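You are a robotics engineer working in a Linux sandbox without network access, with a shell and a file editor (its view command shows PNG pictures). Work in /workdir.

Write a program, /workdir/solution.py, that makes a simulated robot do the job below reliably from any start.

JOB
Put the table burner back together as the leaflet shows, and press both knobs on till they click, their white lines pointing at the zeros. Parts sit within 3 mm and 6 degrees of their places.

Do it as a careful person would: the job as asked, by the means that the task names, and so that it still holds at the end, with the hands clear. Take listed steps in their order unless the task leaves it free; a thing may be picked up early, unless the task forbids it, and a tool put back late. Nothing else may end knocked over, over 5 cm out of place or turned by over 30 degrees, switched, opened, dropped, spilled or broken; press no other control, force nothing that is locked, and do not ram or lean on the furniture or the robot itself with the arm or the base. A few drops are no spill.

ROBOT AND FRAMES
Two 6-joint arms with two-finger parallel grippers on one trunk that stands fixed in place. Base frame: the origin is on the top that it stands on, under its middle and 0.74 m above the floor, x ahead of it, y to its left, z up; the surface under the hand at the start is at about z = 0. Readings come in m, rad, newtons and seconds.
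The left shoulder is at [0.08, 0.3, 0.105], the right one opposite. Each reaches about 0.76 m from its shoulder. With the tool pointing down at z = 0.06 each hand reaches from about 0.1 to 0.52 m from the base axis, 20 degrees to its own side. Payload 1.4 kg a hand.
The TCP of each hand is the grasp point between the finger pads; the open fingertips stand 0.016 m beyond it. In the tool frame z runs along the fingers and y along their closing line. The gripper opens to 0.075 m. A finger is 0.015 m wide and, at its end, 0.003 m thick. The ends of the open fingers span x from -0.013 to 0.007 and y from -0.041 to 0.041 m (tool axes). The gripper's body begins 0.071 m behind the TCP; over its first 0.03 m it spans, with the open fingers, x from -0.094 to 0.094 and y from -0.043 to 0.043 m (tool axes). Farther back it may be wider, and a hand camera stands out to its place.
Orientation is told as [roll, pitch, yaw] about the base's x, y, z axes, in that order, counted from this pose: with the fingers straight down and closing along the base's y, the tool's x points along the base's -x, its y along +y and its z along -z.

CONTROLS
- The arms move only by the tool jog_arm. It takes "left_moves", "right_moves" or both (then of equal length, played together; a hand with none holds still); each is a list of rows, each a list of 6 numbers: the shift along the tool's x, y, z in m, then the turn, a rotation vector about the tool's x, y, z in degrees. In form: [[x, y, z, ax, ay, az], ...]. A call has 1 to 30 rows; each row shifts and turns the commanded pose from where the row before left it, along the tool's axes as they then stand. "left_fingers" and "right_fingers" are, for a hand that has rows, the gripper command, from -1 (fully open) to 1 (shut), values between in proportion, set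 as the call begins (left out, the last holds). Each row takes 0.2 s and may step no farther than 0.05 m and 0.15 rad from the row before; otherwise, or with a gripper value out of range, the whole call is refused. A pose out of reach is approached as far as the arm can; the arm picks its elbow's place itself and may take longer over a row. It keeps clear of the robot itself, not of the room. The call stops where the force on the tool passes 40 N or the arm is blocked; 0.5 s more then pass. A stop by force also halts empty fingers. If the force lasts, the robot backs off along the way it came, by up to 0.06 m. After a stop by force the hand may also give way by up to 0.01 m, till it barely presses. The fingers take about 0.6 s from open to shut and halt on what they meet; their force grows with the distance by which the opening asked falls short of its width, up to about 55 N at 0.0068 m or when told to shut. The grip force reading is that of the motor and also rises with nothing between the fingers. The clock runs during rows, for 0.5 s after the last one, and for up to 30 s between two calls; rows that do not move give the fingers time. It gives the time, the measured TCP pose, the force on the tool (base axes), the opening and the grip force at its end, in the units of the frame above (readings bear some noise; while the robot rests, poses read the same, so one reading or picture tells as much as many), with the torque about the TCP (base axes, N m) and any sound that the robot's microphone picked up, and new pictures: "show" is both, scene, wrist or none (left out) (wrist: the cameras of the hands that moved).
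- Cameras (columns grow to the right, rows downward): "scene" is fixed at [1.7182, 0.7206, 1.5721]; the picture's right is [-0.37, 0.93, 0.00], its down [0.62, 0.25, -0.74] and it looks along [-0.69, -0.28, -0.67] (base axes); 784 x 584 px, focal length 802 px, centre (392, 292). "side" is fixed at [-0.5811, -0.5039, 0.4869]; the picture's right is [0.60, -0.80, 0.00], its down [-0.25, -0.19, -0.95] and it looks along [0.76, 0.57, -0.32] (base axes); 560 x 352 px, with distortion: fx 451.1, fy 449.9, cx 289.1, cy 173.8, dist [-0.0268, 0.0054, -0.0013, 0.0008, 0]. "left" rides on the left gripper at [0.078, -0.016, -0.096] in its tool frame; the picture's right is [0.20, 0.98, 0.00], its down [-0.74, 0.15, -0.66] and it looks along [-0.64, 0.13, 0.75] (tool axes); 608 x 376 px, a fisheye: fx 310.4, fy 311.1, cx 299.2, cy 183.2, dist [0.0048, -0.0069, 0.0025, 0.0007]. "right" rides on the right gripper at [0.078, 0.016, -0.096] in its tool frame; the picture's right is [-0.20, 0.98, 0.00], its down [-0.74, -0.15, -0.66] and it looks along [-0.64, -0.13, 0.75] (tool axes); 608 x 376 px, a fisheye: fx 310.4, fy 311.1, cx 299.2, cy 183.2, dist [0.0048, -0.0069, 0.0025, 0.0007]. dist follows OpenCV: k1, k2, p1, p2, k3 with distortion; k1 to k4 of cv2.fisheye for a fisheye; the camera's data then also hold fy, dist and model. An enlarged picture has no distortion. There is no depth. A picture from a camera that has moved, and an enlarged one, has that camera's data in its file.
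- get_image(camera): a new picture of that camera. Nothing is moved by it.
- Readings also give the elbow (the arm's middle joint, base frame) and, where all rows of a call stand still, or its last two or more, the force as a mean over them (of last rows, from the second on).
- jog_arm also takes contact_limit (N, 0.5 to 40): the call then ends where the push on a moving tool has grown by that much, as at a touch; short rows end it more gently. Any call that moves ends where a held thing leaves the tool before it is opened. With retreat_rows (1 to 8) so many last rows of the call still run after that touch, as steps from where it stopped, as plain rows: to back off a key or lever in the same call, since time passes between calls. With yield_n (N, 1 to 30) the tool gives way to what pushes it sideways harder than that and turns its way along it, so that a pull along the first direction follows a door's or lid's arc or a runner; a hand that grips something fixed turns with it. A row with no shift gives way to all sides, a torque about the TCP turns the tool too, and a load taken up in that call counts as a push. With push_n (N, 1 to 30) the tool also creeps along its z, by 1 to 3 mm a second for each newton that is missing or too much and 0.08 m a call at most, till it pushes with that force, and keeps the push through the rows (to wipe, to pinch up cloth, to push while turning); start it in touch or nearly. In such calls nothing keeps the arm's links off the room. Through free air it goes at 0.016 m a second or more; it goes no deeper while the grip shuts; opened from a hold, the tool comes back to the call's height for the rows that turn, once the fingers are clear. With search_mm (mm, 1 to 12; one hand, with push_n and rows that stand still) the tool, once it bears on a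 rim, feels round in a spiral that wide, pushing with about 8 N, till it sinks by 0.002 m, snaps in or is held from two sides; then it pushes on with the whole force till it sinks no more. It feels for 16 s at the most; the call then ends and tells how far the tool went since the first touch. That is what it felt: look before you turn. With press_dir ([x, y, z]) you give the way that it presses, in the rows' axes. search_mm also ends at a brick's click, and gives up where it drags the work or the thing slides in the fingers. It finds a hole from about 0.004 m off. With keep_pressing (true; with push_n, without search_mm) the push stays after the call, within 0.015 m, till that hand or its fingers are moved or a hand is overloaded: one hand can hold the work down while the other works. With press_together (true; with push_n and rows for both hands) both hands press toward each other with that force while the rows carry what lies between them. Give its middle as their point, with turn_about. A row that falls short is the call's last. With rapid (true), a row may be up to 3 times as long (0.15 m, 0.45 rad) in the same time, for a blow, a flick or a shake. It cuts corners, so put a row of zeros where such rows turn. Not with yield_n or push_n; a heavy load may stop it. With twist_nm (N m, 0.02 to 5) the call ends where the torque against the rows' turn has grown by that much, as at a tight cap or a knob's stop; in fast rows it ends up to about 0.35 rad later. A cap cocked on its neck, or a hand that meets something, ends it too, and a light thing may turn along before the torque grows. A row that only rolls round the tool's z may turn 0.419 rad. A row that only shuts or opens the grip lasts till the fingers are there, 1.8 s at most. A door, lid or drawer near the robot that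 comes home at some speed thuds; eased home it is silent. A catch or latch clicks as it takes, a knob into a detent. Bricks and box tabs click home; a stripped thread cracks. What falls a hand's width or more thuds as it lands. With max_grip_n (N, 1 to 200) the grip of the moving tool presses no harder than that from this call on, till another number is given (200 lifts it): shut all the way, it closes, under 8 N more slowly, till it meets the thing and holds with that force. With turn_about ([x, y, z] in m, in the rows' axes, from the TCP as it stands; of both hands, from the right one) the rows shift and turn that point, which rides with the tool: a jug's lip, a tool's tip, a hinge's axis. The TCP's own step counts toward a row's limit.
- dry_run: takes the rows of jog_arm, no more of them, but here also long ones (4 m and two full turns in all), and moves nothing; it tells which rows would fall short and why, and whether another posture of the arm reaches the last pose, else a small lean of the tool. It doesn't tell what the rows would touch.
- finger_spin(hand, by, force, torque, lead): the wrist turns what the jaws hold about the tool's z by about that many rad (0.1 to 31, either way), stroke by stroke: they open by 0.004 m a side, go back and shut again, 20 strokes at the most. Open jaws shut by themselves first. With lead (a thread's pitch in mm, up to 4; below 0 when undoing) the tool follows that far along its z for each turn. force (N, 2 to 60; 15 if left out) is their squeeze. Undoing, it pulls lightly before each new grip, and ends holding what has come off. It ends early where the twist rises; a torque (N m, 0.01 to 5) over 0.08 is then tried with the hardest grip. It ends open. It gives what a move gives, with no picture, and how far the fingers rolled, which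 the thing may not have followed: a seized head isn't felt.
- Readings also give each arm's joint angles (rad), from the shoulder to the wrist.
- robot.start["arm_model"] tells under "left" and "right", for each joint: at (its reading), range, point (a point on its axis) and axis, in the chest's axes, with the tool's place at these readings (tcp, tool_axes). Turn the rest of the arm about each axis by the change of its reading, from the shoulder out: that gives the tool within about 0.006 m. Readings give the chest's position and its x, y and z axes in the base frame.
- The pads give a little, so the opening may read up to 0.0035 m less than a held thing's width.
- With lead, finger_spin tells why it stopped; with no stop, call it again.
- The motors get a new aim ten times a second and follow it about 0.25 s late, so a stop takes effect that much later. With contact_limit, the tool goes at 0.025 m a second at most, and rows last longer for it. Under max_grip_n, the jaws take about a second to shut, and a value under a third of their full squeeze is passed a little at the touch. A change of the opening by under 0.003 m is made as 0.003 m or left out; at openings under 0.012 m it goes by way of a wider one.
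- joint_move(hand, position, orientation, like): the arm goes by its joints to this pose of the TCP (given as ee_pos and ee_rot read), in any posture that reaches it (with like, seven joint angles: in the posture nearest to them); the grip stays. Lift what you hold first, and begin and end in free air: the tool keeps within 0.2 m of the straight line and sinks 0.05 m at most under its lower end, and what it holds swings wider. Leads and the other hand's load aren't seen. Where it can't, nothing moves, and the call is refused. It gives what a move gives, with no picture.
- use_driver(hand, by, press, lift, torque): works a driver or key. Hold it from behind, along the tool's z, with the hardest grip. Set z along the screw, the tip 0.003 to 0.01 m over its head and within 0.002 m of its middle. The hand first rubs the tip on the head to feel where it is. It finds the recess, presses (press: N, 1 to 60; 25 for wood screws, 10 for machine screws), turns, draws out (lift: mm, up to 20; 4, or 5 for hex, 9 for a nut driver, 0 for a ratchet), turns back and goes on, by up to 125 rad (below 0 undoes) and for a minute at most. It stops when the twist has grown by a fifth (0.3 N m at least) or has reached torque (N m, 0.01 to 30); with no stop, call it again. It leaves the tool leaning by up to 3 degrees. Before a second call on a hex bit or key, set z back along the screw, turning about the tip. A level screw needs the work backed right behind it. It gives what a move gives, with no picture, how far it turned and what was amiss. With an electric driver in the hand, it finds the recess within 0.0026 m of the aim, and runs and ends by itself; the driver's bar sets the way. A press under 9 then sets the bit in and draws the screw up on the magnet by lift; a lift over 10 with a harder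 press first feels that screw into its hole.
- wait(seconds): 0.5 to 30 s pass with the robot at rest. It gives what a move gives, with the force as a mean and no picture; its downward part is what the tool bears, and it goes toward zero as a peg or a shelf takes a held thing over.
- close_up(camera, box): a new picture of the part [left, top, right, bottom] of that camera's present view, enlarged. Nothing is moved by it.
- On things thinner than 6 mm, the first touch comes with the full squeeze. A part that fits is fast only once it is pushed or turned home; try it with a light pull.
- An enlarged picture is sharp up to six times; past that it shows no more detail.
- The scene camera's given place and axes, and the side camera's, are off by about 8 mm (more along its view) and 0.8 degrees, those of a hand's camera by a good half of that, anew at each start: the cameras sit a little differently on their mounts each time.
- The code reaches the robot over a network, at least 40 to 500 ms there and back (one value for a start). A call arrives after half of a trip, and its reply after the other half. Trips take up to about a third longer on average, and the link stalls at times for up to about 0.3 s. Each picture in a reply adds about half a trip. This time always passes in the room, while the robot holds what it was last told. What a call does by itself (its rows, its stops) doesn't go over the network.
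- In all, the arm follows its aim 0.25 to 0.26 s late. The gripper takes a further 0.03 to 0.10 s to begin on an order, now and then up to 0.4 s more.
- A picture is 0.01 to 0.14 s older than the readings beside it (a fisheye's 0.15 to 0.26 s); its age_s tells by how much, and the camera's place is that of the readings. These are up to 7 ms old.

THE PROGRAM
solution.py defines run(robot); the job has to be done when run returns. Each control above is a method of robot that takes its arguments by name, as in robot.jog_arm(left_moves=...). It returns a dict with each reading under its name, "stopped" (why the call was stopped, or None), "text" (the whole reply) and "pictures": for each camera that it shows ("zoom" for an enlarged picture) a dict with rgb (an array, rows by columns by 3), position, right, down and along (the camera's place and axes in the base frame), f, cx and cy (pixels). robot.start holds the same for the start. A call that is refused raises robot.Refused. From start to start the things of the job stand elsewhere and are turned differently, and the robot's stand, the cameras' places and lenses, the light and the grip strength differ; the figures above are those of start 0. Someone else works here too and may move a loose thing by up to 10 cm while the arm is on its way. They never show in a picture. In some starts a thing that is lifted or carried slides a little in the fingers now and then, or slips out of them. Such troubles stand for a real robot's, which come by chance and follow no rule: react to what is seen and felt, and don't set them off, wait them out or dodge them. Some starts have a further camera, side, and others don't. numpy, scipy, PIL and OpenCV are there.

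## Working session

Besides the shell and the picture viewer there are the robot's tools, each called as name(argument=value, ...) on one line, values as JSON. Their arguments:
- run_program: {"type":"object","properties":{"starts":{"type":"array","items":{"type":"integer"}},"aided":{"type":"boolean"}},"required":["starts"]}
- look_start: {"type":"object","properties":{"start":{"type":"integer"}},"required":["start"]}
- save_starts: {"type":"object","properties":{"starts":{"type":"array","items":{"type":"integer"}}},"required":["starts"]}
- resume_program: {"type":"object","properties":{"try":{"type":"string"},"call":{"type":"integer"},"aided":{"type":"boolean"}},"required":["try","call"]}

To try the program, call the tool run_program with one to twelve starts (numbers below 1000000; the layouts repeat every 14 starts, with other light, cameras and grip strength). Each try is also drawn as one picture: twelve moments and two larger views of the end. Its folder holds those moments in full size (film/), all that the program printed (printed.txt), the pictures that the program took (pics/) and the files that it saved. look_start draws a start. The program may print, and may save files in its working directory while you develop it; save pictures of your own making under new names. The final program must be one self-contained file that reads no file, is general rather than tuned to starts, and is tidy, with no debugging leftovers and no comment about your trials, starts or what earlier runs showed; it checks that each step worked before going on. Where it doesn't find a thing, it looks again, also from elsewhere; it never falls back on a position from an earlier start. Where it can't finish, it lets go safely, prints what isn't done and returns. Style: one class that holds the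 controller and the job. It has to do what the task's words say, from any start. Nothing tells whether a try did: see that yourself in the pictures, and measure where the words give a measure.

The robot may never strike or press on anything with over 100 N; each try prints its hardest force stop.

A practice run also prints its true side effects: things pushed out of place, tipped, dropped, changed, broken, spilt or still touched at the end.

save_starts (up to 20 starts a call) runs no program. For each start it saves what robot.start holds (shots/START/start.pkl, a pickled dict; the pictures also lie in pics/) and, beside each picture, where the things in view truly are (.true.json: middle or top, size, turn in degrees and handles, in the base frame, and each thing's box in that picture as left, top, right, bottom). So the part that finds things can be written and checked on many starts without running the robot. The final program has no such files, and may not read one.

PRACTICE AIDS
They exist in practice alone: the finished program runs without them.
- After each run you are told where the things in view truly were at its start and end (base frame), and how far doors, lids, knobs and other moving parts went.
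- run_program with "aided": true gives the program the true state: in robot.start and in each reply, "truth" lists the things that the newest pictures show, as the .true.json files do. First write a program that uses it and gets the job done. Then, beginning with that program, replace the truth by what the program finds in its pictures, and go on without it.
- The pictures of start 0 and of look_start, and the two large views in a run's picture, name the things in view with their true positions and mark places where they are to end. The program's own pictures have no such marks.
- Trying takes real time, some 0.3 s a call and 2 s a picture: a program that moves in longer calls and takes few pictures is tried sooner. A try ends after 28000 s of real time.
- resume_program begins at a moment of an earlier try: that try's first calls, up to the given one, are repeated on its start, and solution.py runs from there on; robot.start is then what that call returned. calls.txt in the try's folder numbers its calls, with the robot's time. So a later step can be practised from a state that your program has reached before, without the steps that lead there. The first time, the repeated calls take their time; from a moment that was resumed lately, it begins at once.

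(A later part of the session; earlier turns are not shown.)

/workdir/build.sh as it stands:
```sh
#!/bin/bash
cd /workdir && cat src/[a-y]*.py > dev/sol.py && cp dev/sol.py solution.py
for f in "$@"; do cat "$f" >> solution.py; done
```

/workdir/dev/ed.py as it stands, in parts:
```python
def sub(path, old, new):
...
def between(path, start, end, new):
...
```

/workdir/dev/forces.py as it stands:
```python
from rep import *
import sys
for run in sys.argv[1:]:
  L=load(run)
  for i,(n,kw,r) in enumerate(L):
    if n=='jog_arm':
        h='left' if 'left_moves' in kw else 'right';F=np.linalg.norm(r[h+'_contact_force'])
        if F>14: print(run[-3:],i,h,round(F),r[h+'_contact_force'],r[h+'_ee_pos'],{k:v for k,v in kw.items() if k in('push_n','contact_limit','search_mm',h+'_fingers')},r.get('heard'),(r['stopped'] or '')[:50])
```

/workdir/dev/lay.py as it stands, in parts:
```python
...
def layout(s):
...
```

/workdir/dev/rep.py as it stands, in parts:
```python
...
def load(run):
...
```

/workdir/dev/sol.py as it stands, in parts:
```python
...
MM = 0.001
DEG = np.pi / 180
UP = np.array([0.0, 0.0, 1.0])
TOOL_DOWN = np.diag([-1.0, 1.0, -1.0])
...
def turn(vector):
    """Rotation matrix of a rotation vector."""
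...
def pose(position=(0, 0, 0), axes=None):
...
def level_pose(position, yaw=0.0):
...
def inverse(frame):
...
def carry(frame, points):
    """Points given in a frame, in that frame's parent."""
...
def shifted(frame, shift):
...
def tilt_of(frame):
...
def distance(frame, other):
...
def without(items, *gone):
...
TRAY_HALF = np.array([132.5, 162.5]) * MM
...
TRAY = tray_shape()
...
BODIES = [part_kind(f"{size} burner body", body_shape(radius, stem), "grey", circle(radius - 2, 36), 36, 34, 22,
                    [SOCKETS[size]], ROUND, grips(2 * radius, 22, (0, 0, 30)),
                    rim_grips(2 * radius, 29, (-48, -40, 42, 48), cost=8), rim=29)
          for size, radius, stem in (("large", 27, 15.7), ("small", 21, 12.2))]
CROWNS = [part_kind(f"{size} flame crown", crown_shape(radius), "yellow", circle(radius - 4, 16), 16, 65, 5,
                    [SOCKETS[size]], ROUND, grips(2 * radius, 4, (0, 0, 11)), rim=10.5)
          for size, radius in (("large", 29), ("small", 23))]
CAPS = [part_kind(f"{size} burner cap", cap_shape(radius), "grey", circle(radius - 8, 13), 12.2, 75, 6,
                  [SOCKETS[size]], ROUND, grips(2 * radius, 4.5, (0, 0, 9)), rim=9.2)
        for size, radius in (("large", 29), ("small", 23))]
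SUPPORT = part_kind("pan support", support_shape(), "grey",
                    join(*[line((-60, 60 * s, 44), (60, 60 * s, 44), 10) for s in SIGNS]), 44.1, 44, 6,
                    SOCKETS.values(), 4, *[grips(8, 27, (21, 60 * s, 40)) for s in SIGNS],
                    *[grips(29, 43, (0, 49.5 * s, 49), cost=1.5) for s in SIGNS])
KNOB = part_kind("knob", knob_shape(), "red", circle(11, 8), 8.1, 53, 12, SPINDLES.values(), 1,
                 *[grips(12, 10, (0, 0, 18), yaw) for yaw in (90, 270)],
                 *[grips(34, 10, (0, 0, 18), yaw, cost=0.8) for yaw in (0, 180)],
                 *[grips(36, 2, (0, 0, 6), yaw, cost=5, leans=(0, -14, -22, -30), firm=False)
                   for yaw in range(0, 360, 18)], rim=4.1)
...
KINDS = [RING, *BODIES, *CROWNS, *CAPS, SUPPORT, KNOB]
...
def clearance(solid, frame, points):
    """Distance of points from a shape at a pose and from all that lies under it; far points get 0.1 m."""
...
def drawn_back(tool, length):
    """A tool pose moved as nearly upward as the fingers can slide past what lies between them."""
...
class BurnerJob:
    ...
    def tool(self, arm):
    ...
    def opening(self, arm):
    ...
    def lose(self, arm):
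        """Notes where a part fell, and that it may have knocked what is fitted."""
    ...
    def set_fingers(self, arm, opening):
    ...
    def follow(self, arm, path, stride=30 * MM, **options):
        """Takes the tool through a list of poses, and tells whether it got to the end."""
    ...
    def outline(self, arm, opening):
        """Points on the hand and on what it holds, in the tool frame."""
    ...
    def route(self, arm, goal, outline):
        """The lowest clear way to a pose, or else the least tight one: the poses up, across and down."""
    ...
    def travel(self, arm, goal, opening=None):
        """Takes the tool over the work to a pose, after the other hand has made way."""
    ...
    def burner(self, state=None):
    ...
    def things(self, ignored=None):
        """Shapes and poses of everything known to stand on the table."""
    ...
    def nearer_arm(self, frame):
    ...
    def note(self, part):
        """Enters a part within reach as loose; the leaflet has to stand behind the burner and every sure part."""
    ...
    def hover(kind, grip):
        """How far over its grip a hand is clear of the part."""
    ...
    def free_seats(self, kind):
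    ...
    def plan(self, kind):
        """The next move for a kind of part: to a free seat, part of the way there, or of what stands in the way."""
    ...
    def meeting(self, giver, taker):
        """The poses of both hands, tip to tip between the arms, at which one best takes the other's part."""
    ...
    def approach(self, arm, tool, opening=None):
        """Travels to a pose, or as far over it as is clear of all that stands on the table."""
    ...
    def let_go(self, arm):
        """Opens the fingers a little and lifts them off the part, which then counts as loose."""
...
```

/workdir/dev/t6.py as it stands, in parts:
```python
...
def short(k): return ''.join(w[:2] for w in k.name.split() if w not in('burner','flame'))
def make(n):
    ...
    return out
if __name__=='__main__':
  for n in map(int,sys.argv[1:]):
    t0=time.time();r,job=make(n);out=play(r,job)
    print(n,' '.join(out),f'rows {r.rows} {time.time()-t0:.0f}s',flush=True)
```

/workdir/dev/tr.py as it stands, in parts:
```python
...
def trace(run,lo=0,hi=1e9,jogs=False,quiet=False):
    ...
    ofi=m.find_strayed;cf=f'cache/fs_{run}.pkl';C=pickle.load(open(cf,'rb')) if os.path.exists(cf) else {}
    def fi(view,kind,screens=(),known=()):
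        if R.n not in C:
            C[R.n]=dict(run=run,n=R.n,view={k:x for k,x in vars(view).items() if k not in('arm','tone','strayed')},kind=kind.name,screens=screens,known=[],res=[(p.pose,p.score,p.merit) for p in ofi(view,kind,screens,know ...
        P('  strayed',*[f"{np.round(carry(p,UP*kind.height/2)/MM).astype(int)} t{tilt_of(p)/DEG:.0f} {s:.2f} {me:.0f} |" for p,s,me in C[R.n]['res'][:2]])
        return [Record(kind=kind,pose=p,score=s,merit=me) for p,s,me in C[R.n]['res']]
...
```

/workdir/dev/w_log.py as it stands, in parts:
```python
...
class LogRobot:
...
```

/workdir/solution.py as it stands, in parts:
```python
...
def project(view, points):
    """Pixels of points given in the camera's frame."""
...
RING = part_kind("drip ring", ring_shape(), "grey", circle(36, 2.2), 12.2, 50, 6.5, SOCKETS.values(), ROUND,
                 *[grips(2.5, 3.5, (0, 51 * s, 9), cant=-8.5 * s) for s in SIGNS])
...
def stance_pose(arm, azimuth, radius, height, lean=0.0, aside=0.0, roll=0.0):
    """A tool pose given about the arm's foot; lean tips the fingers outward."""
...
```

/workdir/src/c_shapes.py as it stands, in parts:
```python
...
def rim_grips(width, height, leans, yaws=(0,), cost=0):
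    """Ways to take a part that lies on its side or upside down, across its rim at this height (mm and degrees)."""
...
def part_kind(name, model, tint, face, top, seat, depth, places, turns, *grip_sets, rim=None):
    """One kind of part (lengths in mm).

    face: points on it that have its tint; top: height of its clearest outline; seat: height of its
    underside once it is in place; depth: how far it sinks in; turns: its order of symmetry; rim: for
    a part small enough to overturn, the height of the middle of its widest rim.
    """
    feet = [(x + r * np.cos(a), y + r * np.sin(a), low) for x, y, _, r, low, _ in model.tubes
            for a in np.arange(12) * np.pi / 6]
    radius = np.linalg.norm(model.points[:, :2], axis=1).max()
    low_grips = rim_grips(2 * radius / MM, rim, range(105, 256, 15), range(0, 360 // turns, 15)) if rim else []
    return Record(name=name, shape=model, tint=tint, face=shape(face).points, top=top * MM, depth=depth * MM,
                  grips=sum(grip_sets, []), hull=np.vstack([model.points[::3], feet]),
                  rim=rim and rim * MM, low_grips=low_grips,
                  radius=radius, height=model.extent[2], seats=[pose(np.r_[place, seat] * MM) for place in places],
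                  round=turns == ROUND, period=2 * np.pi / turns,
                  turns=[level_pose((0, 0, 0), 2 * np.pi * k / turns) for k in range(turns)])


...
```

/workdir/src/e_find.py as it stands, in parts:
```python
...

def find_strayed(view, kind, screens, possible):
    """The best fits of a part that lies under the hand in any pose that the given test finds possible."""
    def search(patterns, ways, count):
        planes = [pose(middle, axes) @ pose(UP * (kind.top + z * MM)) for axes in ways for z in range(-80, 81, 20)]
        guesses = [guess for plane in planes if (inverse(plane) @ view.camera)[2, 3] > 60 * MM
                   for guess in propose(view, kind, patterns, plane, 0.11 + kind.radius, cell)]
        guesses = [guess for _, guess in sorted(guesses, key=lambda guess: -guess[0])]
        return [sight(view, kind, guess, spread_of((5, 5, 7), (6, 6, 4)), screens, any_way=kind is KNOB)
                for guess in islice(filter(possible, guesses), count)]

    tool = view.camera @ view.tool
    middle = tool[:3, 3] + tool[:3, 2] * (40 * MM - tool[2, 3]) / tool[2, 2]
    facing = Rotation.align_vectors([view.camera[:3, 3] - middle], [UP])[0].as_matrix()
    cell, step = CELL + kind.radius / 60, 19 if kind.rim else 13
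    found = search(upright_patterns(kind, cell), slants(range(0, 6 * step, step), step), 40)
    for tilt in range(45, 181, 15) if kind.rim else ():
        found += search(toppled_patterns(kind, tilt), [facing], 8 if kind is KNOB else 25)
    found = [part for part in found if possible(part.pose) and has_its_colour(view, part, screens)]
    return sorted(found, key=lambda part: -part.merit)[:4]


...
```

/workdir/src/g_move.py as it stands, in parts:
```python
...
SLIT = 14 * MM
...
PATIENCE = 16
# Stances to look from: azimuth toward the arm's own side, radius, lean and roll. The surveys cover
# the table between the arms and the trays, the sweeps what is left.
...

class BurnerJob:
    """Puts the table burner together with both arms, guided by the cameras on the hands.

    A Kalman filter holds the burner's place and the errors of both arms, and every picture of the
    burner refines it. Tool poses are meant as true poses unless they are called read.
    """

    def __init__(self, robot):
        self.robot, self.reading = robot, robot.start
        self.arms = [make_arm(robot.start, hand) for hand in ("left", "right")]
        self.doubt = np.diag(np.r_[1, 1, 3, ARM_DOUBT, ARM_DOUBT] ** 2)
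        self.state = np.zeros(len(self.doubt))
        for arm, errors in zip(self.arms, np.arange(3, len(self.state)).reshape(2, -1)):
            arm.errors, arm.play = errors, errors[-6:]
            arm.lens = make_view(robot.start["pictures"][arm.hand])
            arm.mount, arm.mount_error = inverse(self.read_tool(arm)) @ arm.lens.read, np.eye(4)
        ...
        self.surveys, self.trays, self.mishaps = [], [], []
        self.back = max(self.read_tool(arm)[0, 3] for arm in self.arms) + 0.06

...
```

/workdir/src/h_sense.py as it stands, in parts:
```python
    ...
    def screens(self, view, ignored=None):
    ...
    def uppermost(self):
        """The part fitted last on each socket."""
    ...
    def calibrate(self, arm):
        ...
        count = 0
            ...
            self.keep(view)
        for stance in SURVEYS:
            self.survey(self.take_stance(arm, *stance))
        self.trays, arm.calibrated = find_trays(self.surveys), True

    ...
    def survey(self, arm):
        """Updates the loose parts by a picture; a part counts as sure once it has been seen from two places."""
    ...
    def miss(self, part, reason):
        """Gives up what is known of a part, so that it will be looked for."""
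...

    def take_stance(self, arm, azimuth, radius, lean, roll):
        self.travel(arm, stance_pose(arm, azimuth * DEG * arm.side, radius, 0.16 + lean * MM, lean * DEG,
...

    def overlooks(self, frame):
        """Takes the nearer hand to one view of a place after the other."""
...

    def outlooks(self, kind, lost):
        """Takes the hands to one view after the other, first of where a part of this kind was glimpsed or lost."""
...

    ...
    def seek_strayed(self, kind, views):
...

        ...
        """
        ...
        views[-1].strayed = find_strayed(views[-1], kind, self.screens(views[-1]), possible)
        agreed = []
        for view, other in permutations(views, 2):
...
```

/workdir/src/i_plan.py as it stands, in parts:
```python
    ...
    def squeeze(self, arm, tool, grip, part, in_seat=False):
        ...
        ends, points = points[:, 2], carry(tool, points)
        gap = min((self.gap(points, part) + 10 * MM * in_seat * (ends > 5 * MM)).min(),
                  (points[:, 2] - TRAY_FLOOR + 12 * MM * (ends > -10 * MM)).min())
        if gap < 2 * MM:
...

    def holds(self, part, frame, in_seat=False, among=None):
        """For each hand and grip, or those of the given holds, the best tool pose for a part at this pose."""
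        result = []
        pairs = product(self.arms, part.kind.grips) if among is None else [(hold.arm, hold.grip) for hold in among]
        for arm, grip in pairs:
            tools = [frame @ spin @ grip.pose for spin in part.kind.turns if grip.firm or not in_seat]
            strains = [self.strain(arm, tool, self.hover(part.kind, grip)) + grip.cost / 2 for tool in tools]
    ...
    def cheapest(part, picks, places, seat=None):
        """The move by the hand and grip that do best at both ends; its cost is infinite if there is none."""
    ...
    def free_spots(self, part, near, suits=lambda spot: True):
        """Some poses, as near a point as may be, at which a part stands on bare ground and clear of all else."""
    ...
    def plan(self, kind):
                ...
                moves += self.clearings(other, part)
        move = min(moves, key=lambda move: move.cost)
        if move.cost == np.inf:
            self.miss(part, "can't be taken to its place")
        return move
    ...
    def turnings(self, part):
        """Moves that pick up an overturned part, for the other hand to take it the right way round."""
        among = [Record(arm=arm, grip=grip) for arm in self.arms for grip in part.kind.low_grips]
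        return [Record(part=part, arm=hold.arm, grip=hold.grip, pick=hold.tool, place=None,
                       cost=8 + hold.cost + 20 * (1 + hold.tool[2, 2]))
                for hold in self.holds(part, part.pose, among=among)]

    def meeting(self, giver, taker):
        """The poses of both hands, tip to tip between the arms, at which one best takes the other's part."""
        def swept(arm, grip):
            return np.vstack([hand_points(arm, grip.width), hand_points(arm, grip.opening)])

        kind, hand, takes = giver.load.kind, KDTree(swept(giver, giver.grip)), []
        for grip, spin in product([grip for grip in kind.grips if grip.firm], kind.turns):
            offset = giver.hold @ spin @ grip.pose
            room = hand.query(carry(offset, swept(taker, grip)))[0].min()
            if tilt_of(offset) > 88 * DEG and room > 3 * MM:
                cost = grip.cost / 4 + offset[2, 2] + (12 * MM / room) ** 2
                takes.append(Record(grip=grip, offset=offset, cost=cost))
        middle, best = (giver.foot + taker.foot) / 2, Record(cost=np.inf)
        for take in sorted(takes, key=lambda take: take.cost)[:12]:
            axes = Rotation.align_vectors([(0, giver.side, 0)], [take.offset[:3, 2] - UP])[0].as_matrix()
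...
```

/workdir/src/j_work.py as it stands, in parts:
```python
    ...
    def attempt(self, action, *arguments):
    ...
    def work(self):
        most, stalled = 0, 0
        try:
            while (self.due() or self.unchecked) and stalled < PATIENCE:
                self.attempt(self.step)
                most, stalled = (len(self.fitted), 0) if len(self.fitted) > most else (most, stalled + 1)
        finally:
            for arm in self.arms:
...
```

```bash
cd /workdir/dev && export OMP_NUM_THREADS=1 OPENBLAS_NUM_THREADS=1; cat > t26.py <<'E'
"""Planner on parts that fell near their way. usage: t26.py seed0 seed1"""
from t6 import *
def scene(seed):
    rng=np.random.default_rng(seed);n=seed%14;r,job=make(n)
    kind,tilt=[(BODIES[0],61),(BODIES[1],66),(BODIES[0],61),(BODIES[1],66),(BODIES[1],180),(BODIES[0],0),(CROWNS[0],180),(CAPS[1],180),(CAPS[0],0),(KNOB,124),(KNOB,0)][seed%11]
    if seed==-1: n=3;r,job=make(3);kind,tilt=BODIES[1],67
    for k in KINDS[:[k is kind for k in KINDS].index(True)]:
        for p,s in zip([p for p in job.loose if p.kind is k],k.seats):
            p.seat=s;p.pose=job.burner()@s;job.fitted.append(p);job.loose=without(job.loose,p)
    part=[p for p in job.loose if p.kind is kind][0];job.loose=without(job.loose,part)
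    leaf=[t for t in lay.layout(n) if 'leaflet' in t['name']][0]['centre'][0]-.0965
    a,b=part.pose[:3,3],(job.burner()@kind.seats[0])[:3,3]
    while True:
        f=level_pose((0,0,0),rng.uniform(0,7))@pose(axes=turn([0,tilt*DEG,0]))
        xy=a+(b-a)*rng.uniform()+rng.normal(size=3)*.075
        if seed==-1: f=level_pose((0,0,0),150*DEG)@pose(axes=turn([0,tilt*DEG,0]));xy=np.array([.524,-.024,0])
        f=shifted(f,(xy-carry(f,UP*kind.rim))*[1,1,0]);h=carry(f,kind.hull)
        if h[:,0].max()>leaf+.01 or h[:,0].min()<.05 or min(np.linalg.norm(h-arm.foot,axis=1).min() for arm in job.arms)<.06: continue
        z=max([.004*np.all(np.abs(carry(inverse(t),xy))[:2]<TRAY_HALF) for t in job.trays]+[.0505*np.all(np.abs(carry(inverse(job.burner()),xy))[:2]<(.15,.095))])
        f=shifted(f,UP*(z-h[:,2].min()));h=carry(f,kind.hull)
        if min(clearance(*t,h).min() for t in job.things()+[(TRAY,t) for t in job.trays])>0: break
    part.pose=f;job.note(part)
    return r,job,part,f'{seed} {short(kind)} t{tilt} {(carry(f,UP*kind.rim)/MM).round().astype(int)} r{distance(f,pose(job.nearer_arm(f).foot)):.2f} gap {min(clearance(*t,h).min() for t in job.things(part))/MM:.0f}:'
def solve(job,part):
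    out=[]
    def stock(kind,count):
        if not any(p is part for p in job.loose): raise KeyError('NOPLAN')
        return [p for p in job.loose if p.kind is kind]
    job.stock=stock
    while len(out)<8 and not any(p is part for p in job.fitted):
        try:
            m=None;m=job.plan(part.kind);a=m.arm;kind=m.part.kind
            out.append(f"{short(kind)}{a.hand[0].upper()}{round(tilt_of(m.pick@pose(axes=TOOL_DOWN))/DEG)}:{m.cost:.0f}")
            job.approach(a,drawn_back(m.pick,job.hover(kind,m.grip)+.015),m.grip.opening);job.follow(a,[m.pick]);a.load,a.grip,a.hold=m.part,m.grip,m.grip.hold;job.loose=without(job.loose,m.part);job.set_fingers(a,m.grip.width)
            if m.place is None:
                mt=job.meeting(a,without(job.arms,a)[0]);job.travel(a,mt.give);return out+['handover OK']
            job.approach(a,shifted(m.place,UP*(kind.depth+.02)));job.follow(a,[m.place]);p=job.let_go(a)
            if m.seat is None: out[-1]+='>(%d,%d,t%d)'%(*p.pose[:2,3]/MM,tilt_of(p.pose)/DEG)
            else: p.seat=m.seat;job.fitted.append(p);job.loose=without(job.loose,p)
        except RuntimeError as e:
            if m is None: return out+['FAIL noplan']
            out.append('<'+str(e)[-14:]+'>');job.mishaps.append(m.pick)
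            if m.arm.load: return out+['FAIL loaded']
    return out+['OK' if len(out)<8 else 'FAIL long']
if __name__=='__main__':
  A=list(map(int,sys.argv[1:]))
  for seed in range(*A) if len(A)==2 else A:
    t0=time.time();r,job,part,txt=scene(seed);print(txt,*solve(job,part),f'{time.time()-t0:.0f}s',flush=True)
E
(timeout 560 python t26.py -1 110 > a.txt 2>&1 & timeout 560 python t26.py 110 220 > b.txt 2>&1; wait); cat a.txt b.txt > t26_base.txt; wc -l t26_base.txt; grep -v OK t26_base.txt | cut -c1-170
```

```text
124 t26_base.txt
Traceback (most recent call last):
  File "/workdir/dev/t26.py", line 48, in <module>
    t0=time.time();r,job,part,txt=scene(seed);print(txt,*solve(job,part),f'{time.time()-t0:.0f}s',flush=True)
                                  ~~~~~^^^^^^
  File "/workdir/dev/t26.py", line 4, in scene
    rng=np.random.default_rng(seed);n=seed%14;r,job=make(n)
  File "numpy/random/_generator.pyx", line 5082, in numpy.random._generator.default_rng
  File "numpy/random/_pcg64.pyx", line 123, in numpy.random._pcg64.PCG64.__init__
  File "numpy/random/bit_generator.pyx", line 535, in numpy.random.bit_generator.BitGenerator.__init__
  File "numpy/random/bit_generator.pyx", line 315, in numpy.random.bit_generator.SeedSequence.__init__
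  File "numpy/random/bit_generator.pyx", line 389, in numpy.random.bit_generator.SeedSequence.get_assembled_entropy
  File "numpy/random/bit_generator.pyx", line 140, in numpy.random.bit_generator._coerce_to_uint32_array
  File "numpy/random/bit_generator.pyx", line 70, in numpy.random.bit_generator._int_to_uint32_array
ValueError: expected non-negative integer
122 smbo t66 [463 -59  22] r0.46 gap 22: FAIL noplan 1s
139 smca t180 [299  63  54] r0.34 gap 0: FAIL noplan 1s
150 smca t180 [260 -34  54] r0.34 gap 1: FAIL noplan 1s
169 smbo t180 [120  58   7] r0.25 gap 2: FAIL noplan 1s
172 smca t180 [273 -51  54] r0.33 gap 1: FAIL noplan 1s
177 smbo t66 [ 438 -194   22] r0.37 gap 100: FAIL noplan 1s
196 kn t124 [145 326  16] r0.09 gap 100: knR6:1 FAIL noplan 1s
207 kn t124 [ 76 382  16] r0.08 gap 100: FAIL noplan 2s
```

```bash
cd /workdir/dev && export OMP_NUM_THREADS=1 OPENBLAS_NUM_THREADS=1; cat > e1.py <<'E'
from ed import *
# ---- grips all round the rim
sub('c_shapes.py','''    low_grips = rim_grips(2 * radius / MM, rim, range(105, 256, 15), range(0, 360 // turns, 15)) if rim else []
''','''    low_grips, high_grips = (rim_grips(2 * radius / MM, rim, leans, range(0, 360 // turns, 15)) if rim else []
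                             for leans in (range(105, 256, 15), range(-90, 91, 15)))
''')
sub('c_shapes.py','low_grips=low_grips,\n','low_grips=low_grips, high_grips=high_grips,\n')
sub('c_shapes.py','''    a part small enough to overturn, the height of the middle of its widest rim.
''','''    a part small enough to overturn, the height of the middle of its widest rim. Its low grips reach
    that rim from the part's underside, its high grips from all other sides.
''')
sub('i_plan.py','''        gap = min((self.gap(points, part) + 10 * MM * in_seat * (ends > 5 * MM)).min(),
''','''        grazing = np.outer((ends > 11 * MM) & (not grip.firm), 4 * MM * UP)
        gap = min((self.gap(points + grazing, part) + 10 * MM * in_seat * (ends > 5 * MM)).min(),
''')
sub('i_plan.py','''        move = min(moves, key=lambda move: move.cost)
        if move.cost == np.inf:
''','''        if part.kind.rim and min(move.cost for move in moves) > 30:
            moves += self.fetchings(part)
        move = min(moves, key=lambda move: move.cost)
        if move.cost == np.inf:
''')
sub('i_plan.py','''        among = [Record(arm=arm, grip=grip) for arm in self.arms for grip in part.kind.low_grips]
        return [Record(part=part, arm=hold.arm, grip=hold.grip, pick=hold.tool, place=None,
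                       cost=8 + hold.cost + 20 * (1 + hold.tool[2, 2]))
                for hold in self.holds(part, part.pose, among=among)]
''','''        return [Record(part=part, arm=hold.arm, grip=hold.grip, pick=hold.tool, place=None,
                       cost=8 + hold.cost + 20 * (1 + hold.tool[2, 2]))
                for hold in self.holds(part, part.pose, among=self.either_hand(part.kind.low_grips))]

    def fetchings(self, part):
        """Moves that take a part, tilted as it lies, to where it can be gripped better."""
        kind, hull, moves = part.kind, carry(part.pose, part.kind.hull), []
        lie = shifted(part.pose, -np.r_[hull[:, :2].mean(0), hull[:, 2].min()])
        picks = self.holds(part, part.pose, among=self.either_hand(kind.low_grips + kind.high_grips))[:4]
        spots = self.free_spots(part, picks[0].arm.foot + (0.28, 0, 0)) if picks else []
        for place, yaw in product(dict.fromkeys(tuple(spot[:3, 3]) for spot in spots), range(0, 360, 45)):
            spot = level_pose(place, yaw * DEG) @ lie
            moves.append(self.cheapest(part, picks, self.holds(part, spot, among=picks)))
            if moves[-1].cost < np.inf:
                onward = self.holds(part, spot, among=self.either_hand(kind.grips + kind.low_grips))
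                moves[-1].cost += 20 + min((hold.cost + 20 * (1 + hold.tool[2, 2]) for hold in onward), default=np.inf)
        return moves
''')
sub('i_plan.py','''    def holds(self, part, frame, in_seat=False, among=None):
        """For each hand and grip, or those of the given holds, the best tool pose for a part at this pose."""
        result = []
        pairs = product(self.arms, part.kind.grips) if among is None else [(hold.arm, hold.grip) for hold in among]
        for arm, grip in pairs:
''','''    def either_hand(self, grips):
        return [Record(arm=arm, grip=grip) for arm in self.arms for grip in grips]

    def holds(self, part, frame, in_seat=False, among=None):
        """For each hand and grip, or those of the given holds, the best tool pose for a part at this pose."""
        result = []
        for hold in self.either_hand(part.kind.grips) if among is None else among:
            arm, grip = hold.arm, hold.grip
''')
E
PYTHONPATH=. python e1.py && cd .. && ./build.sh && cd dev && sed -i 's/default_rng(seed);n=seed%14;r,job=make(n)$/default_rng(abs(seed));n=seed%14;r,job=make(n)/' t26.py && (timeout 560 python t26.py -1 122 139 150 169 172 177 196 207 > a.txt 2>&1 & timeout 560 python t26.py 0 110 > b.txt 2>&1; wait); cat a.txt; wc -l b.txt; grep -v OK b.txt; grep ',t[1-9]' b.txt
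```

```text
-1 smbo t67 [524 -24  22] r0.55 gap 37: smboR36:11>(144,0,t0) smboL0:1 OK 4s
122 smbo t66 [463 -59  22] r0.46 gap 22: smboR28:25>(302,-280,t65) smboL52:4 OK 18s
139 smca t180 [299  63  54] r0.34 gap 0: smcaL0:10 handover OK 3s
150 smca t180 [260 -34  54] r0.34 gap 1: smcaR0:10 handover OK 3s
169 smbo t180 [120  58   7] r0.25 gap 2: FAIL noplan 1s
172 smca t180 [273 -51  54] r0.33 gap 1: smcaR0:10 handover OK 3s
177 smbo t66 [ 438 -194   22] r0.37 gap 100: smboR24:25>(408,-291,t65) smboR31:11>(467,-299,t0) smboR0:1 OK 14s
196 kn t124 [145 326  16] r0.09 gap 100: knR6:1 FAIL noplan 1s
207 kn t124 [ 76 382  16] r0.08 gap 100: FAIL noplan 2s
110 b.txt
105 lacr t180 [522 -38   6] r0.53 gap 10: FAIL noplan 1s
0 labo t61 [400 210  27] r0.33 gap 14: laboL20:25>(393,318,t60) laboL39:6 OK 19s
11 labo t61 [507 147  27] r0.46 gap 100: laboL31:26>(278,353,t60) laboL44:3 OK 17s
23 smbo t66 [ 482 -287   22] r0.40 gap 100: smboR24:25>(427,-320,t65) smboR39:13 handover OK 12s
```

```bash
cd /workdir/dev && export OMP_NUM_THREADS=1 OPENBLAS_NUM_THREADS=1; cat > e1.py <<'E'
from ed import *
between('g_move.py','# Stances to look from','\n\nclass BurnerJob','''# Stances that show the trays and the table between them: azimuth toward the arm's own side, radius,
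# lean and roll. A part that they don't show is looked for over a grid of all places within reach.
SURVEYS = [(-70, 0.21, 0, 0), (-5, 0.28, 4, 40), (25, 0.26, 0, 0), (15, 0.28, 4, -40), (15, 0.24, 0, -75)]
SEARCH_GRID = [pose((x, y, 0)) for x in (0.16, 0.33, 0.5) for y in np.linspace(-0.54, 0.54, 7)]
''')
between('h_sense.py','    def take_stance(','    def overlooks(','')
sub('h_sense.py','''        for stance in SURVEYS:
            self.survey(self.take_stance(arm, *stance))
''','''        for azimuth, radius, lean, roll in SURVEYS:
            self.travel(arm, stance_pose(arm, azimuth * DEG * arm.side, radius, 0.16 + lean * MM, lean * DEG,
                                         roll=roll * DEG * arm.side), SLIT)
            self.survey(arm)
''')
between('h_sense.py','    def outlooks(','        agreed = []','''    def outlooks(self, kind, places):
        """Takes a hand over one place after the other, and in between to where a part of this kind was glimpsed."""
        for place in places:
            for target in [part for part in self.loose if part.kind is kind and not part.sure] + [Record(pose=place)]:
                with suppress(RuntimeError):
                    yield from ((arm, target.pose) for arm in self.overlooks(target.pose))
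                self.loose = without(self.loose, target)

    def stock(self, kind, count):
        """That many loose parts of a kind, searched for if they aren't known."""
        def known():
            return sorted((part for part in self.loose if part.kind is kind and part.sure),
                          key=lambda part: -part.merit)

        lost = [part.pose for part in self.missing if part.kind is kind]
        likely = lost or self.trays + [self.burner()]
        places = lost[-1:] + sorted(SEARCH_GRID, key=lambda place: min(distance(place, other) for other in likely))
        outlooks, views = self.outlooks(kind, places), []
        while len(known()) < count:
            arm, place = next(outlooks, (None, None))
            if arm is None:
                self.missing = [part for part in self.missing if part.kind is not kind]
                self.patience -= PATIENCE // 3
                self.miss(Record(kind=kind, pose=likely[0]), "wasn't found")
            views.append(self.survey(arm))
            if lost and len(known()) < count:
                self.seek_strayed(kind, place, views[-3:], lost)
        return known()[:count]

    def seek_strayed(self, kind, place, views, lost):
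        """Notes a part that lies askew or among other things near a place, if two of the views agree on it.

        It has to rest on the ground or on a thing, well before the leaflet, apart from its known twin
        and not where it has been missed twice; nor may it merely cover a like part in the picture.
        """
        def pixel(kind, frame):
            return project(view, carry(inverse(view.camera) @ frame, UP * kind.rim))

        def possible(frame):
            hull = carry(frame, kind.hull)
            low = hull[:, 2].min()
            return (-15 * MM < low < 0.11 and hull[:, 0].max() < self.back + 55 * MM
                    and (low < 18 * MM or any(clearance(*thing, hull).min() < 10 * MM for thing in things))
                    and all(distance(frame, part.pose) > 20 * MM for part in twins)
                    and sum(distance(frame, other) < 15 * MM for other in lost) < 2
                    and all(np.linalg.norm(pixel(kind, frame) - other) > 14 for other in alike))

        view, things = views[-1], self.things()
        twins = [part for part in self.loose + self.fitted if part.kind is kind]
        alike = [pixel(part.kind, part.pose) for part in self.loose + self.uppermost()
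                 if kind.rim and part.kind.rim and part.sure and part.kind.tint == kind.tint]
        view.strayed = find_strayed(view, kind, place, self.screens(view), possible)
''')
sub('e_find.py','''def find_strayed(view, kind, screens, possible):
    """The best fits of a part that lies under the hand in any pose that the given test finds possible."""''','''def find_strayed(view, kind, place, screens, possible):
    """The best fits of a part that lies near a place in any pose that the given test finds possible."""''')
sub('e_find.py','''    tool = view.camera @ view.tool
    middle = tool[:3, 3] + tool[:3, 2] * (40 * MM - tool[2, 3]) / tool[2, 2]
''','''    middle = np.r_[place[:2, 3], 40 * MM]
''')
sub('g_move.py','''        self.back = max(''','''        self.patience = PATIENCE
        self.back = max(''')
sub('j_work.py','''        most, stalled = 0, 0
''','''        most = 0
''')
sub('j_work.py','''and stalled < PATIENCE:
                self.attempt(self.step)
                most, stalled = (len(self.fitted), 0) if len(self.fitted) > most else (most, stalled + 1)
''','''and self.patience > 0:
                self.attempt(self.step)
                self.patience = PATIENCE if len(self.fitted) > most else self.patience - 1
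                most = max(most, len(self.fitted))
''')
E
PYTHONPATH=. python e1.py && cd .. && ./build.sh && python -m pyflakes solution.py; awk 'length>120' solution.py; grep -n "SWEEPS\|take_stance" solution.py; cat > dev/w_res.py <<'E'

class Dropper(BurnerJob):
    done=False
    def step(self):
        if not self.done and self.arms[0].calibrated:
            self.done=True
            self.fitted=[Record(kind=k,seat=s,pose=self.burner()@s,sure=True) for k in(RING,BODIES[0]) for s in k.seats]
            self.missing=[Record(kind=BODIES[1],pose=pose((.44,0,.08)))]
        if self.done==1 and self.arms[1].calibrated:
            self.done=2;self.loose=[p for p in self.loose if p.kind is not BODIES[1] and p.kind is not RING and p.kind is not BODIES[0]]
        super().step()
    def due(self):
        return [k for k in super().due() if k is BODIES[1]]

def run(robot):
    global print
    start=dict(robot.start);start["pictures"]={h:robot.get_image(camera=h)["pictures"][h] for h in("left","right")}
    class R:
        def __getattr__(s,n): return start if n=='start' else getattr(robot,n)
    r=LogRobot(R());p=print
    print=lambda *a:p(r.n,*a)
    try: Dropper(r).work()
    except Exception: print(_tb.format_exc()[-900:])
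E
./build.sh dev/w_log.py dev/w_res.py
```

```text
python3.13: No module named pyflakes
```

resume_program(try="031_start157", call=185, aided=true)

```text
start 157: the program ran to its end; ended at 604 s after 246 calls; force stops 0; side effects: none; picture: runs/044_start157/film.png
truly, at the start (base frame, m): table burner middle [0.363, 0.137, 0.033], turned -179.0 degrees; drip ring middle [0.269, 0.478, 0.011], turned -86.0 degrees; large burner body middle [0.469, 0.364, 0.022], turned -86.0 degrees; large flame crown middle [0.39, -0.195, 0.012], turned -92.0 degrees; large burner cap middle [0.301, 0.353, 0.011], turned -86.0 degrees; pan support middle [0.426, 0.484, 0.031], turned -86.0 degrees; drip ring middle [0.279, -0.319, 0.011], turned -92.0 degrees; small burner body middle [0.475, -0.198, 0.022], turned -92.0 degrees; small flame crown middle [0.384, 0.359, 0.012], turned -86.0 degrees; small burner cap middle [0.307, -0.193, 0.011], turned -92.0 degrees; pan support middle [0.437, -0.319, 0.031], turned -92.0 degrees; gas knob middle [0.233, 0.371, 0.016], turned -51.0 degrees; gas knob middle [0.248, -0.206, 0.016], turned -116.0 degrees; right burner tray middle [0.363, -0.27, 0.007], turned -92.0 degrees; left burner tray middle [0.354, 0.432, 0.007], turned -86.0 degrees; burner leaflet middle [0.645, 0.1, 0.133], turned -90.0 degrees
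truly, at the end (base frame, m): table burner middle [0.363, 0.137, 0.033], turned -179.0 degrees; drip ring middle [0.442, 0.111, 0.057], turned -179.0 degrees; large burner body middle [0.442, 0.11, 0.052], turned -130.0 degrees; large flame crown middle [0.39, -0.195, 0.012], turned -92.0 degrees; large burner cap middle [0.301, 0.353, 0.011], turned -86.0 degrees; pan support middle [0.426, 0.484, 0.031], turned -86.0 degrees; drip ring middle [0.287, 0.108, 0.057], turned 60.0 degrees; small burner body middle [0.532, -0.032, 0.017], turned 23.0 degrees; small flame crown middle [0.384, 0.359, 0.012], turned -86.0 degrees; small burner cap middle [0.307, -0.193, 0.011], turned -92.0 degrees; pan support middle [0.437, -0.319, 0.031], turned -92.0 degrees; gas knob middle [0.233, 0.371, 0.016], turned -51.0 degrees; gas knob middle [0.248, -0.206, 0.016], turned -116.0 degrees; red staff t-shirt middle [0.188, -0.537, 0.044], its own corners (two of the hem, then the upper outer ends) [[0.179, -0.443, 0.005], [0.207, -0.547, 0.002], [0.058, -0.456, 0.012], [0.247, -0.467, 0.001]], the middle of its top edge [0.155, -0.648, 0.005], 12% lying open; left burner tray middle [0.354, 0.432, 0.007], turned -86.0 degrees; right burner tray middle [0.363, -0.27, 0.007], turned -92.0 degrees
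17 Setback: the left hand has no clear way.
32 Setback: the left hand has no clear way.
47 Setback: the left hand has no clear way.
62 Setback: the left hand has no clear way.
77 Setback: the left hand has no clear way.
92 Setback: the left hand has no clear way.
107 Setback: the left hand has no clear way.
122 Setback: the left hand has no clear way.
137 Setback: the left hand has no clear way.
152 Setback: the left hand has no clear way.
167 Setback: the left hand has no clear way.
182 Setback: the left hand has no clear way.
197 Setback: the left hand has no clear way.
212 Setback: the left hand has no clear way.
227 Setback: the left hand has no clear way.
242 Setback: the left hand has no clear way.
244 Not done: small burner body not fitted.
```

```bash
cd /workdir/dev && export OMP_NUM_THREADS=1 OPENBLAS_NUM_THREADS=1; python - <<'E'
from tr import *
job,rec,L=trace('044_start157',0,18,jogs=True)
print(job.back,[job.robot.start[h+'_ee_pos'] for h in('left','right')])
import lay
print([lay.start(n)['left_ee_pos'][0] for n in range(14)])
E
```

```text
1     jog 2  [236.2 -447.6 155.1] F [1.4, -1.1, 1.2] op 0.0 38.1  
2     jog 2  [235.7 -447.6 155.0] F [1.1, -0.8, 0.6] op 0.0 38.2  
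3     jog 5  [200.0 158.5 154.8] F [2.1, -1.4, 0.9] op 0.0143 0.1  
4     jog 2  [201.0 158.9 154.9] F [-0.6, 0.9, -0.2] op 0.0143 0.0  
6     jog 5  [288.8 171.9 126.0] F [-2.4, 1.9, -1.8] op 0.0595 0.0  
7     jog 2  [289.2 172.0 125.5] F [0.2, -0.1, 0.8] op 0.0595 0.2  
10     jog 12  [291.0 78.0 124.6] F [1.6, -0.6, 1.2] op 0.0595 0.0  
11     jog 2  [291.0 78.1 124.5] F [0.8, -1.0, -0.1] op 0.0595 0.0  
14     jog 12  [252.1 189.6 126.0] F [2.1, -1.3, 1.2] op 0.0595 0.0  
15     jog 2  [253.8 192.1 125.5] F [-0.9, -0.3, -0.8] op 0.0595 0.0  
18     jog 19  [201.7 159.0 154.5] F [1.5, -0.5, 1.2] op 0.0139 0.1  
0.3279 [[0.2679, 0.1166, 0.1517], [0.2334, -0.4487, 0.154]]
[0.4003, 0.3969, 0.3967, 0.3983, 0.3986, 0.3973, 0.3982, 0.3994, 0.399, 0.3981, 0.3994, 0.3979, 0.3988, 0.4001]
```

```bash
cd /workdir && sed -i 's/^    def step(self):$/    def step(self):\n        self.back=max(self.back,.46)/' dev/w_res.py && ./build.sh dev/w_log.py dev/w_res.py && tail -28 solution.py | head -8
```

```text
    def __getattr__(s,name):
        def call(**kw):
            r=getattr(s._r,name)(**kw); s.n+=1; s._put(name,kw,r); return r
        return call

class Dropper(BurnerJob):
    done=False
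    def step(self):
```

resume_program(try="031_start157", call=185, aided=true)

```text
start 157: the program ran to its end; ended at 576 s after 139 calls; force stops 0; side effects: none; picture: runs/045_start157/film.png
truly, at the start (base frame, m): table burner middle [0.363, 0.137, 0.033], turned -179.0 degrees; drip ring middle [0.269, 0.478, 0.011], turned -86.0 degrees; large burner body middle [0.469, 0.364, 0.022], turned -86.0 degrees; large flame crown middle [0.39, -0.195, 0.012], turned -92.0 degrees; large burner cap middle [0.301, 0.353, 0.011], turned -86.0 degrees; pan support middle [0.426, 0.484, 0.031], turned -86.0 degrees; drip ring middle [0.279, -0.319, 0.011], turned -92.0 degrees; small burner body middle [0.475, -0.198, 0.022], turned -92.0 degrees; small flame crown middle [0.384, 0.359, 0.012], turned -86.0 degrees; small burner cap middle [0.307, -0.193, 0.011], turned -92.0 degrees; pan support middle [0.437, -0.319, 0.031], turned -92.0 degrees; gas knob middle [0.233, 0.371, 0.016], turned -51.0 degrees; gas knob middle [0.248, -0.206, 0.016], turned -116.0 degrees; right burner tray middle [0.363, -0.27, 0.007], turned -92.0 degrees; left burner tray middle [0.354, 0.432, 0.007], turned -86.0 degrees; burner leaflet middle [0.645, 0.1, 0.133], turned -90.0 degrees
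truly, at the end (base frame, m): table burner middle [0.363, 0.137, 0.033], turned -179.0 degrees; drip ring middle [0.442, 0.111, 0.057], turned -179.0 degrees; large burner body middle [0.442, 0.11, 0.052], turned -130.0 degrees; large flame crown middle [0.39, -0.195, 0.012], turned -92.0 degrees; large burner cap middle [0.301, 0.353, 0.011], turned -86.0 degrees; pan support middle [0.426, 0.484, 0.031], turned -86.0 degrees; drip ring middle [0.287, 0.108, 0.057], turned 60.0 degrees; small burner body middle [0.286, 0.108, 0.052], turned -171.0 degrees; small flame crown middle [0.384, 0.359, 0.012], turned -86.0 degrees; small burner cap middle [0.307, -0.193, 0.011], turned -92.0 degrees; pan support middle [0.437, -0.319, 0.031], turned -92.0 degrees; gas knob middle [0.233, 0.371, 0.016], turned -51.0 degrees; gas knob middle [0.248, -0.206, 0.016], turned -116.0 degrees; red staff t-shirt middle [0.188, -0.537, 0.044], its own corners (two of the hem, then the upper outer ends) [[0.179, -0.443, 0.005], [0.207, -0.547, 0.002], [0.058, -0.456, 0.012], [0.247, -0.467, 0.001]], the middle of its top edge [0.155, -0.648, 0.005], 12% lying open; left burner tray middle [0.354, 0.432, 0.007], turned -86.0 degrees; right burner tray middle [0.363, -0.27, 0.007], turned -92.0 degrees
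137 The burner is put together.
```

```bash
cd /workdir/dev; export OMP_NUM_THREADS=1 OPENBLAS_NUM_THREADS=1; timeout 560 python tr.py 045_start157 70 200 | cut -c1-220; python forces.py 045_start157
```

```text
86 PRINT Not done: small burner body not fitted. 0.69Traceback (most recent call last):
  File "/workdir/dev/tr.py", line 92, in <module>
    trace(a[0],*map(int,a[1:]),jogs=j)
    ~~~~~^^^^^^^^^^^^^^^^^^^^^^^^^^^^^
  File "/workdir/dev/tr.py", line 86, in trace
    try: job.work()
         ~~~~~~~~^^
  File "solution.py", line 1777, in work
    self.attempt(self.step)
    ~~~~~~~~~~~~^^^^^^^^^^^
  File "solution.py", line 1762, in attempt
    action(*arguments)
    ~~~~~~^^^^^^^^^^^^
  File "solution.py", line 1819, in step
    super().step()
    ~~~~~~~~~~~~^^
  File "solution.py", line 1758, in step
    return self.carry_out(self.plan(self.due()[0]))
                          ~~~~~~~~~^^^^^^^^^^^^^^^
  File "/workdir/dev/tr.py", line 46, in w
    r=o(*a,**k);after(r,b,*a,**k);return r
  File "solution.py", line 1458, in plan
    parts = self.stock(kind, len(seats))
  File "solution.py", line 1313, in stock
    self.seek_strayed(kind, place, views[-3:], lost)
    ~~~~~~~~~~~~~~~~~^^^^^^^^^^^^^^^^^^^^^^^^^^^^^^^
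  File "solution.py", line 1338, in seek_strayed
    view.strayed = find_strayed(view, kind, place, self.screens(view), possible)
                   ~~~~~~~~~~~~^^^^^^^^^^^^^^^^^^^^^^^^^^^^^^^^^^^^^^^^^^^^^^^^^
TypeError: trace.<locals>.fi() takes from 2 to 4 positional arguments but 5 were given
```

```bash
cd /workdir/dev && export OMP_NUM_THREADS=1 OPENBLAS_NUM_THREADS=1; sed -i 's/def fi(view,kind,screens=(),known=()):/def fi(view,kind,place,screens=(),known=()):/; s/ofi(view,kind,screens,known)/ofi(view,kind,place,screens,known)/' tr.py; timeout 560 python tr.py 045_start157 70 200 | cut -c1-220; python forces.py 045_start157
```

```text
84   strayed [538 -26  16] t67 0.61 49 | [536 -27  17] t68 0.60 49 |
87   strayed [536 -23  15] t67 0.62 55 | [535 -24  17] t67 0.62 54 |
87 PLAN small burner body right cost 10.7 w42 relay [ 32 539  31  27 -19 -74] [  73  308   40   22   35 -125] part [534.7 -23.9 16.5] 67
90   aim 0.56 [0.6 -4.6 0.3] z 9.9 tilt 66
92   aim 0.65 [-0.1 0.4 -0.8] z 9.1 tilt 66
95   picked opening 0.0405
103 PLAN small burner body left cost 1.0 w42  [-75 311  36   0   0 105] [ -39  295   72    0    0 -109] part [142.9 1.5 16.3] 0
109   aim 0.62 [-0.0 -0.1 0.2] z 0.7 tilt 0
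111   aim 0.74 [-0.2 0.2 0.3] z 0.9 tilt 0
114   picked opening 0.0408
119   off [-1.5 1.4 43.1 -0.2 0.4 0.0] load 0.75/113 d[-0.8 0.0 -0.4 0.3 0.4 -0.0] burner 0.70/183 d[-1.8 -1.6 -0.0]
121   off [-0.7 -0.3 26.3 -0.0 0.3 -0.0] load 0.78/111 d[0.2 -0.1 0.0 0.1 0.2 0.0] burner 0.70/179 d[-0.1 0.3 -0.0]
124     jog 5 {'contact_limit': 9} [288.6 114.8 72.0] F [-1.3, -1.1, 0.0] op 0.0408 50.2 stopped in row 5 (left hand): the force on the tool changed by as much as was asked; the commanded pose now li 
125     jog 1 {'contact_limit': 9} [288.4 114.7 72.1] F [-0.5, 0.1, 1.4] op 0.0408 49.1 stopped in row 1 (left hand): the force on the tool changed by as much as was asked; the commanded pose now li 
126   off [-0.2 0.5 0.9 0.1 -0.0 0.0] load 0.71/109 d[-0.1 0.1 -0.1 0.0 -0.2 -0.0] burner 0.66/151 d[0.0 -0.2 0.4]
129    burner 0.69/176 d[-0.3 -0.5 -0.1]
129   sits small burner body True 0.69 [-0.0 0.4 -0.1 -0.1 -0.1 0.0]
132    burner 0.67/207 d[-1.1 0.3 -0.2]
132   sits large burner body True 0.67 [-0.2 0.0 0.1 -0.0 0.2 0.0]
135    burner 0.65/261 d[0.4 -0.5 -0.2]
135   sits small burner body True 0.65 [-0.5 0.7 -0.2 -0.2 -0.1 -0.0]
137 PRINT The burner is put together. 0.65
```

```bash
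cd /workdir && cat > dev/w_slip.py <<'E'

class Dropper(BurnerJob):
    force_fetch=True
    def __init__(self,robot):
        super().__init__(robot)
        self.rng=np.random.default_rng(int(abs(robot.start['left_ee_pos'][2])*1e4+abs(robot.start['right_ee_pos'][0])*1e6))
        pool=[RING,*BODIES,*BODIES,*CROWNS,*CAPS,SUPPORT,KNOB,KNOB]
        self.todo=[pool[i] for i in self.rng.choice(len(pool),5,replace=False)];self.armed=False;self.fetch=False
    def put_in(self,move):
        hit=[k is move.part.kind for k in self.todo]
        self.armed=any(hit)
        if self.armed: self.todo.pop(hit.index(True))
        return super().put_in(move)
    def go(self,arm,goal,opening=None):
        if not(self.armed and arm.load): return super().go(arm,goal,opening)
        self.armed=False;way=self.route(arm,goal,self.outline(arm,self.opening(arm)))
        k=int(self.rng.uniform(.1,.9)*len(way.across))
        self.follow(arm,way.up+way.across[:k]);print('test drop',arm.load.kind.name,(self.tool(arm)[:3,3]/MM).round())
        self.fetch=self.force_fetch
        self.follow(arm,way.across[k:k+3],opening=min(.075,arm.grip.opening+.01));self.lose(arm)
    def plan(self,kind):
        parts=self.stock(kind,len(self.free_seats(kind)))
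        for part in parts:
            if self.fetch and kind.rim and tilt_of(part.pose)>50*DEG:
                self.fetch=False
                move=min(self.fetchings(part),key=lambda m:m.cost,default=Record(cost=np.inf));print('test fetch',round(tilt_of(part.pose)/DEG),round(move.cost,1))
                if move.cost<np.inf: return move
        return super().plan(kind)

def run(robot):
    global print
    r=LogRobot(robot);p=print
    print=lambda *a:p(r.n,*[str(x).replace('Setback: the ','') for x in a]) if 'slipped' not in str(a) else None
    try: Dropper(r).work()
    except Exception: print(_tb.format_exc()[-900:])
E
./build.sh dev/w_log.py dev/w_slip.py
```

```text
(no output)
```

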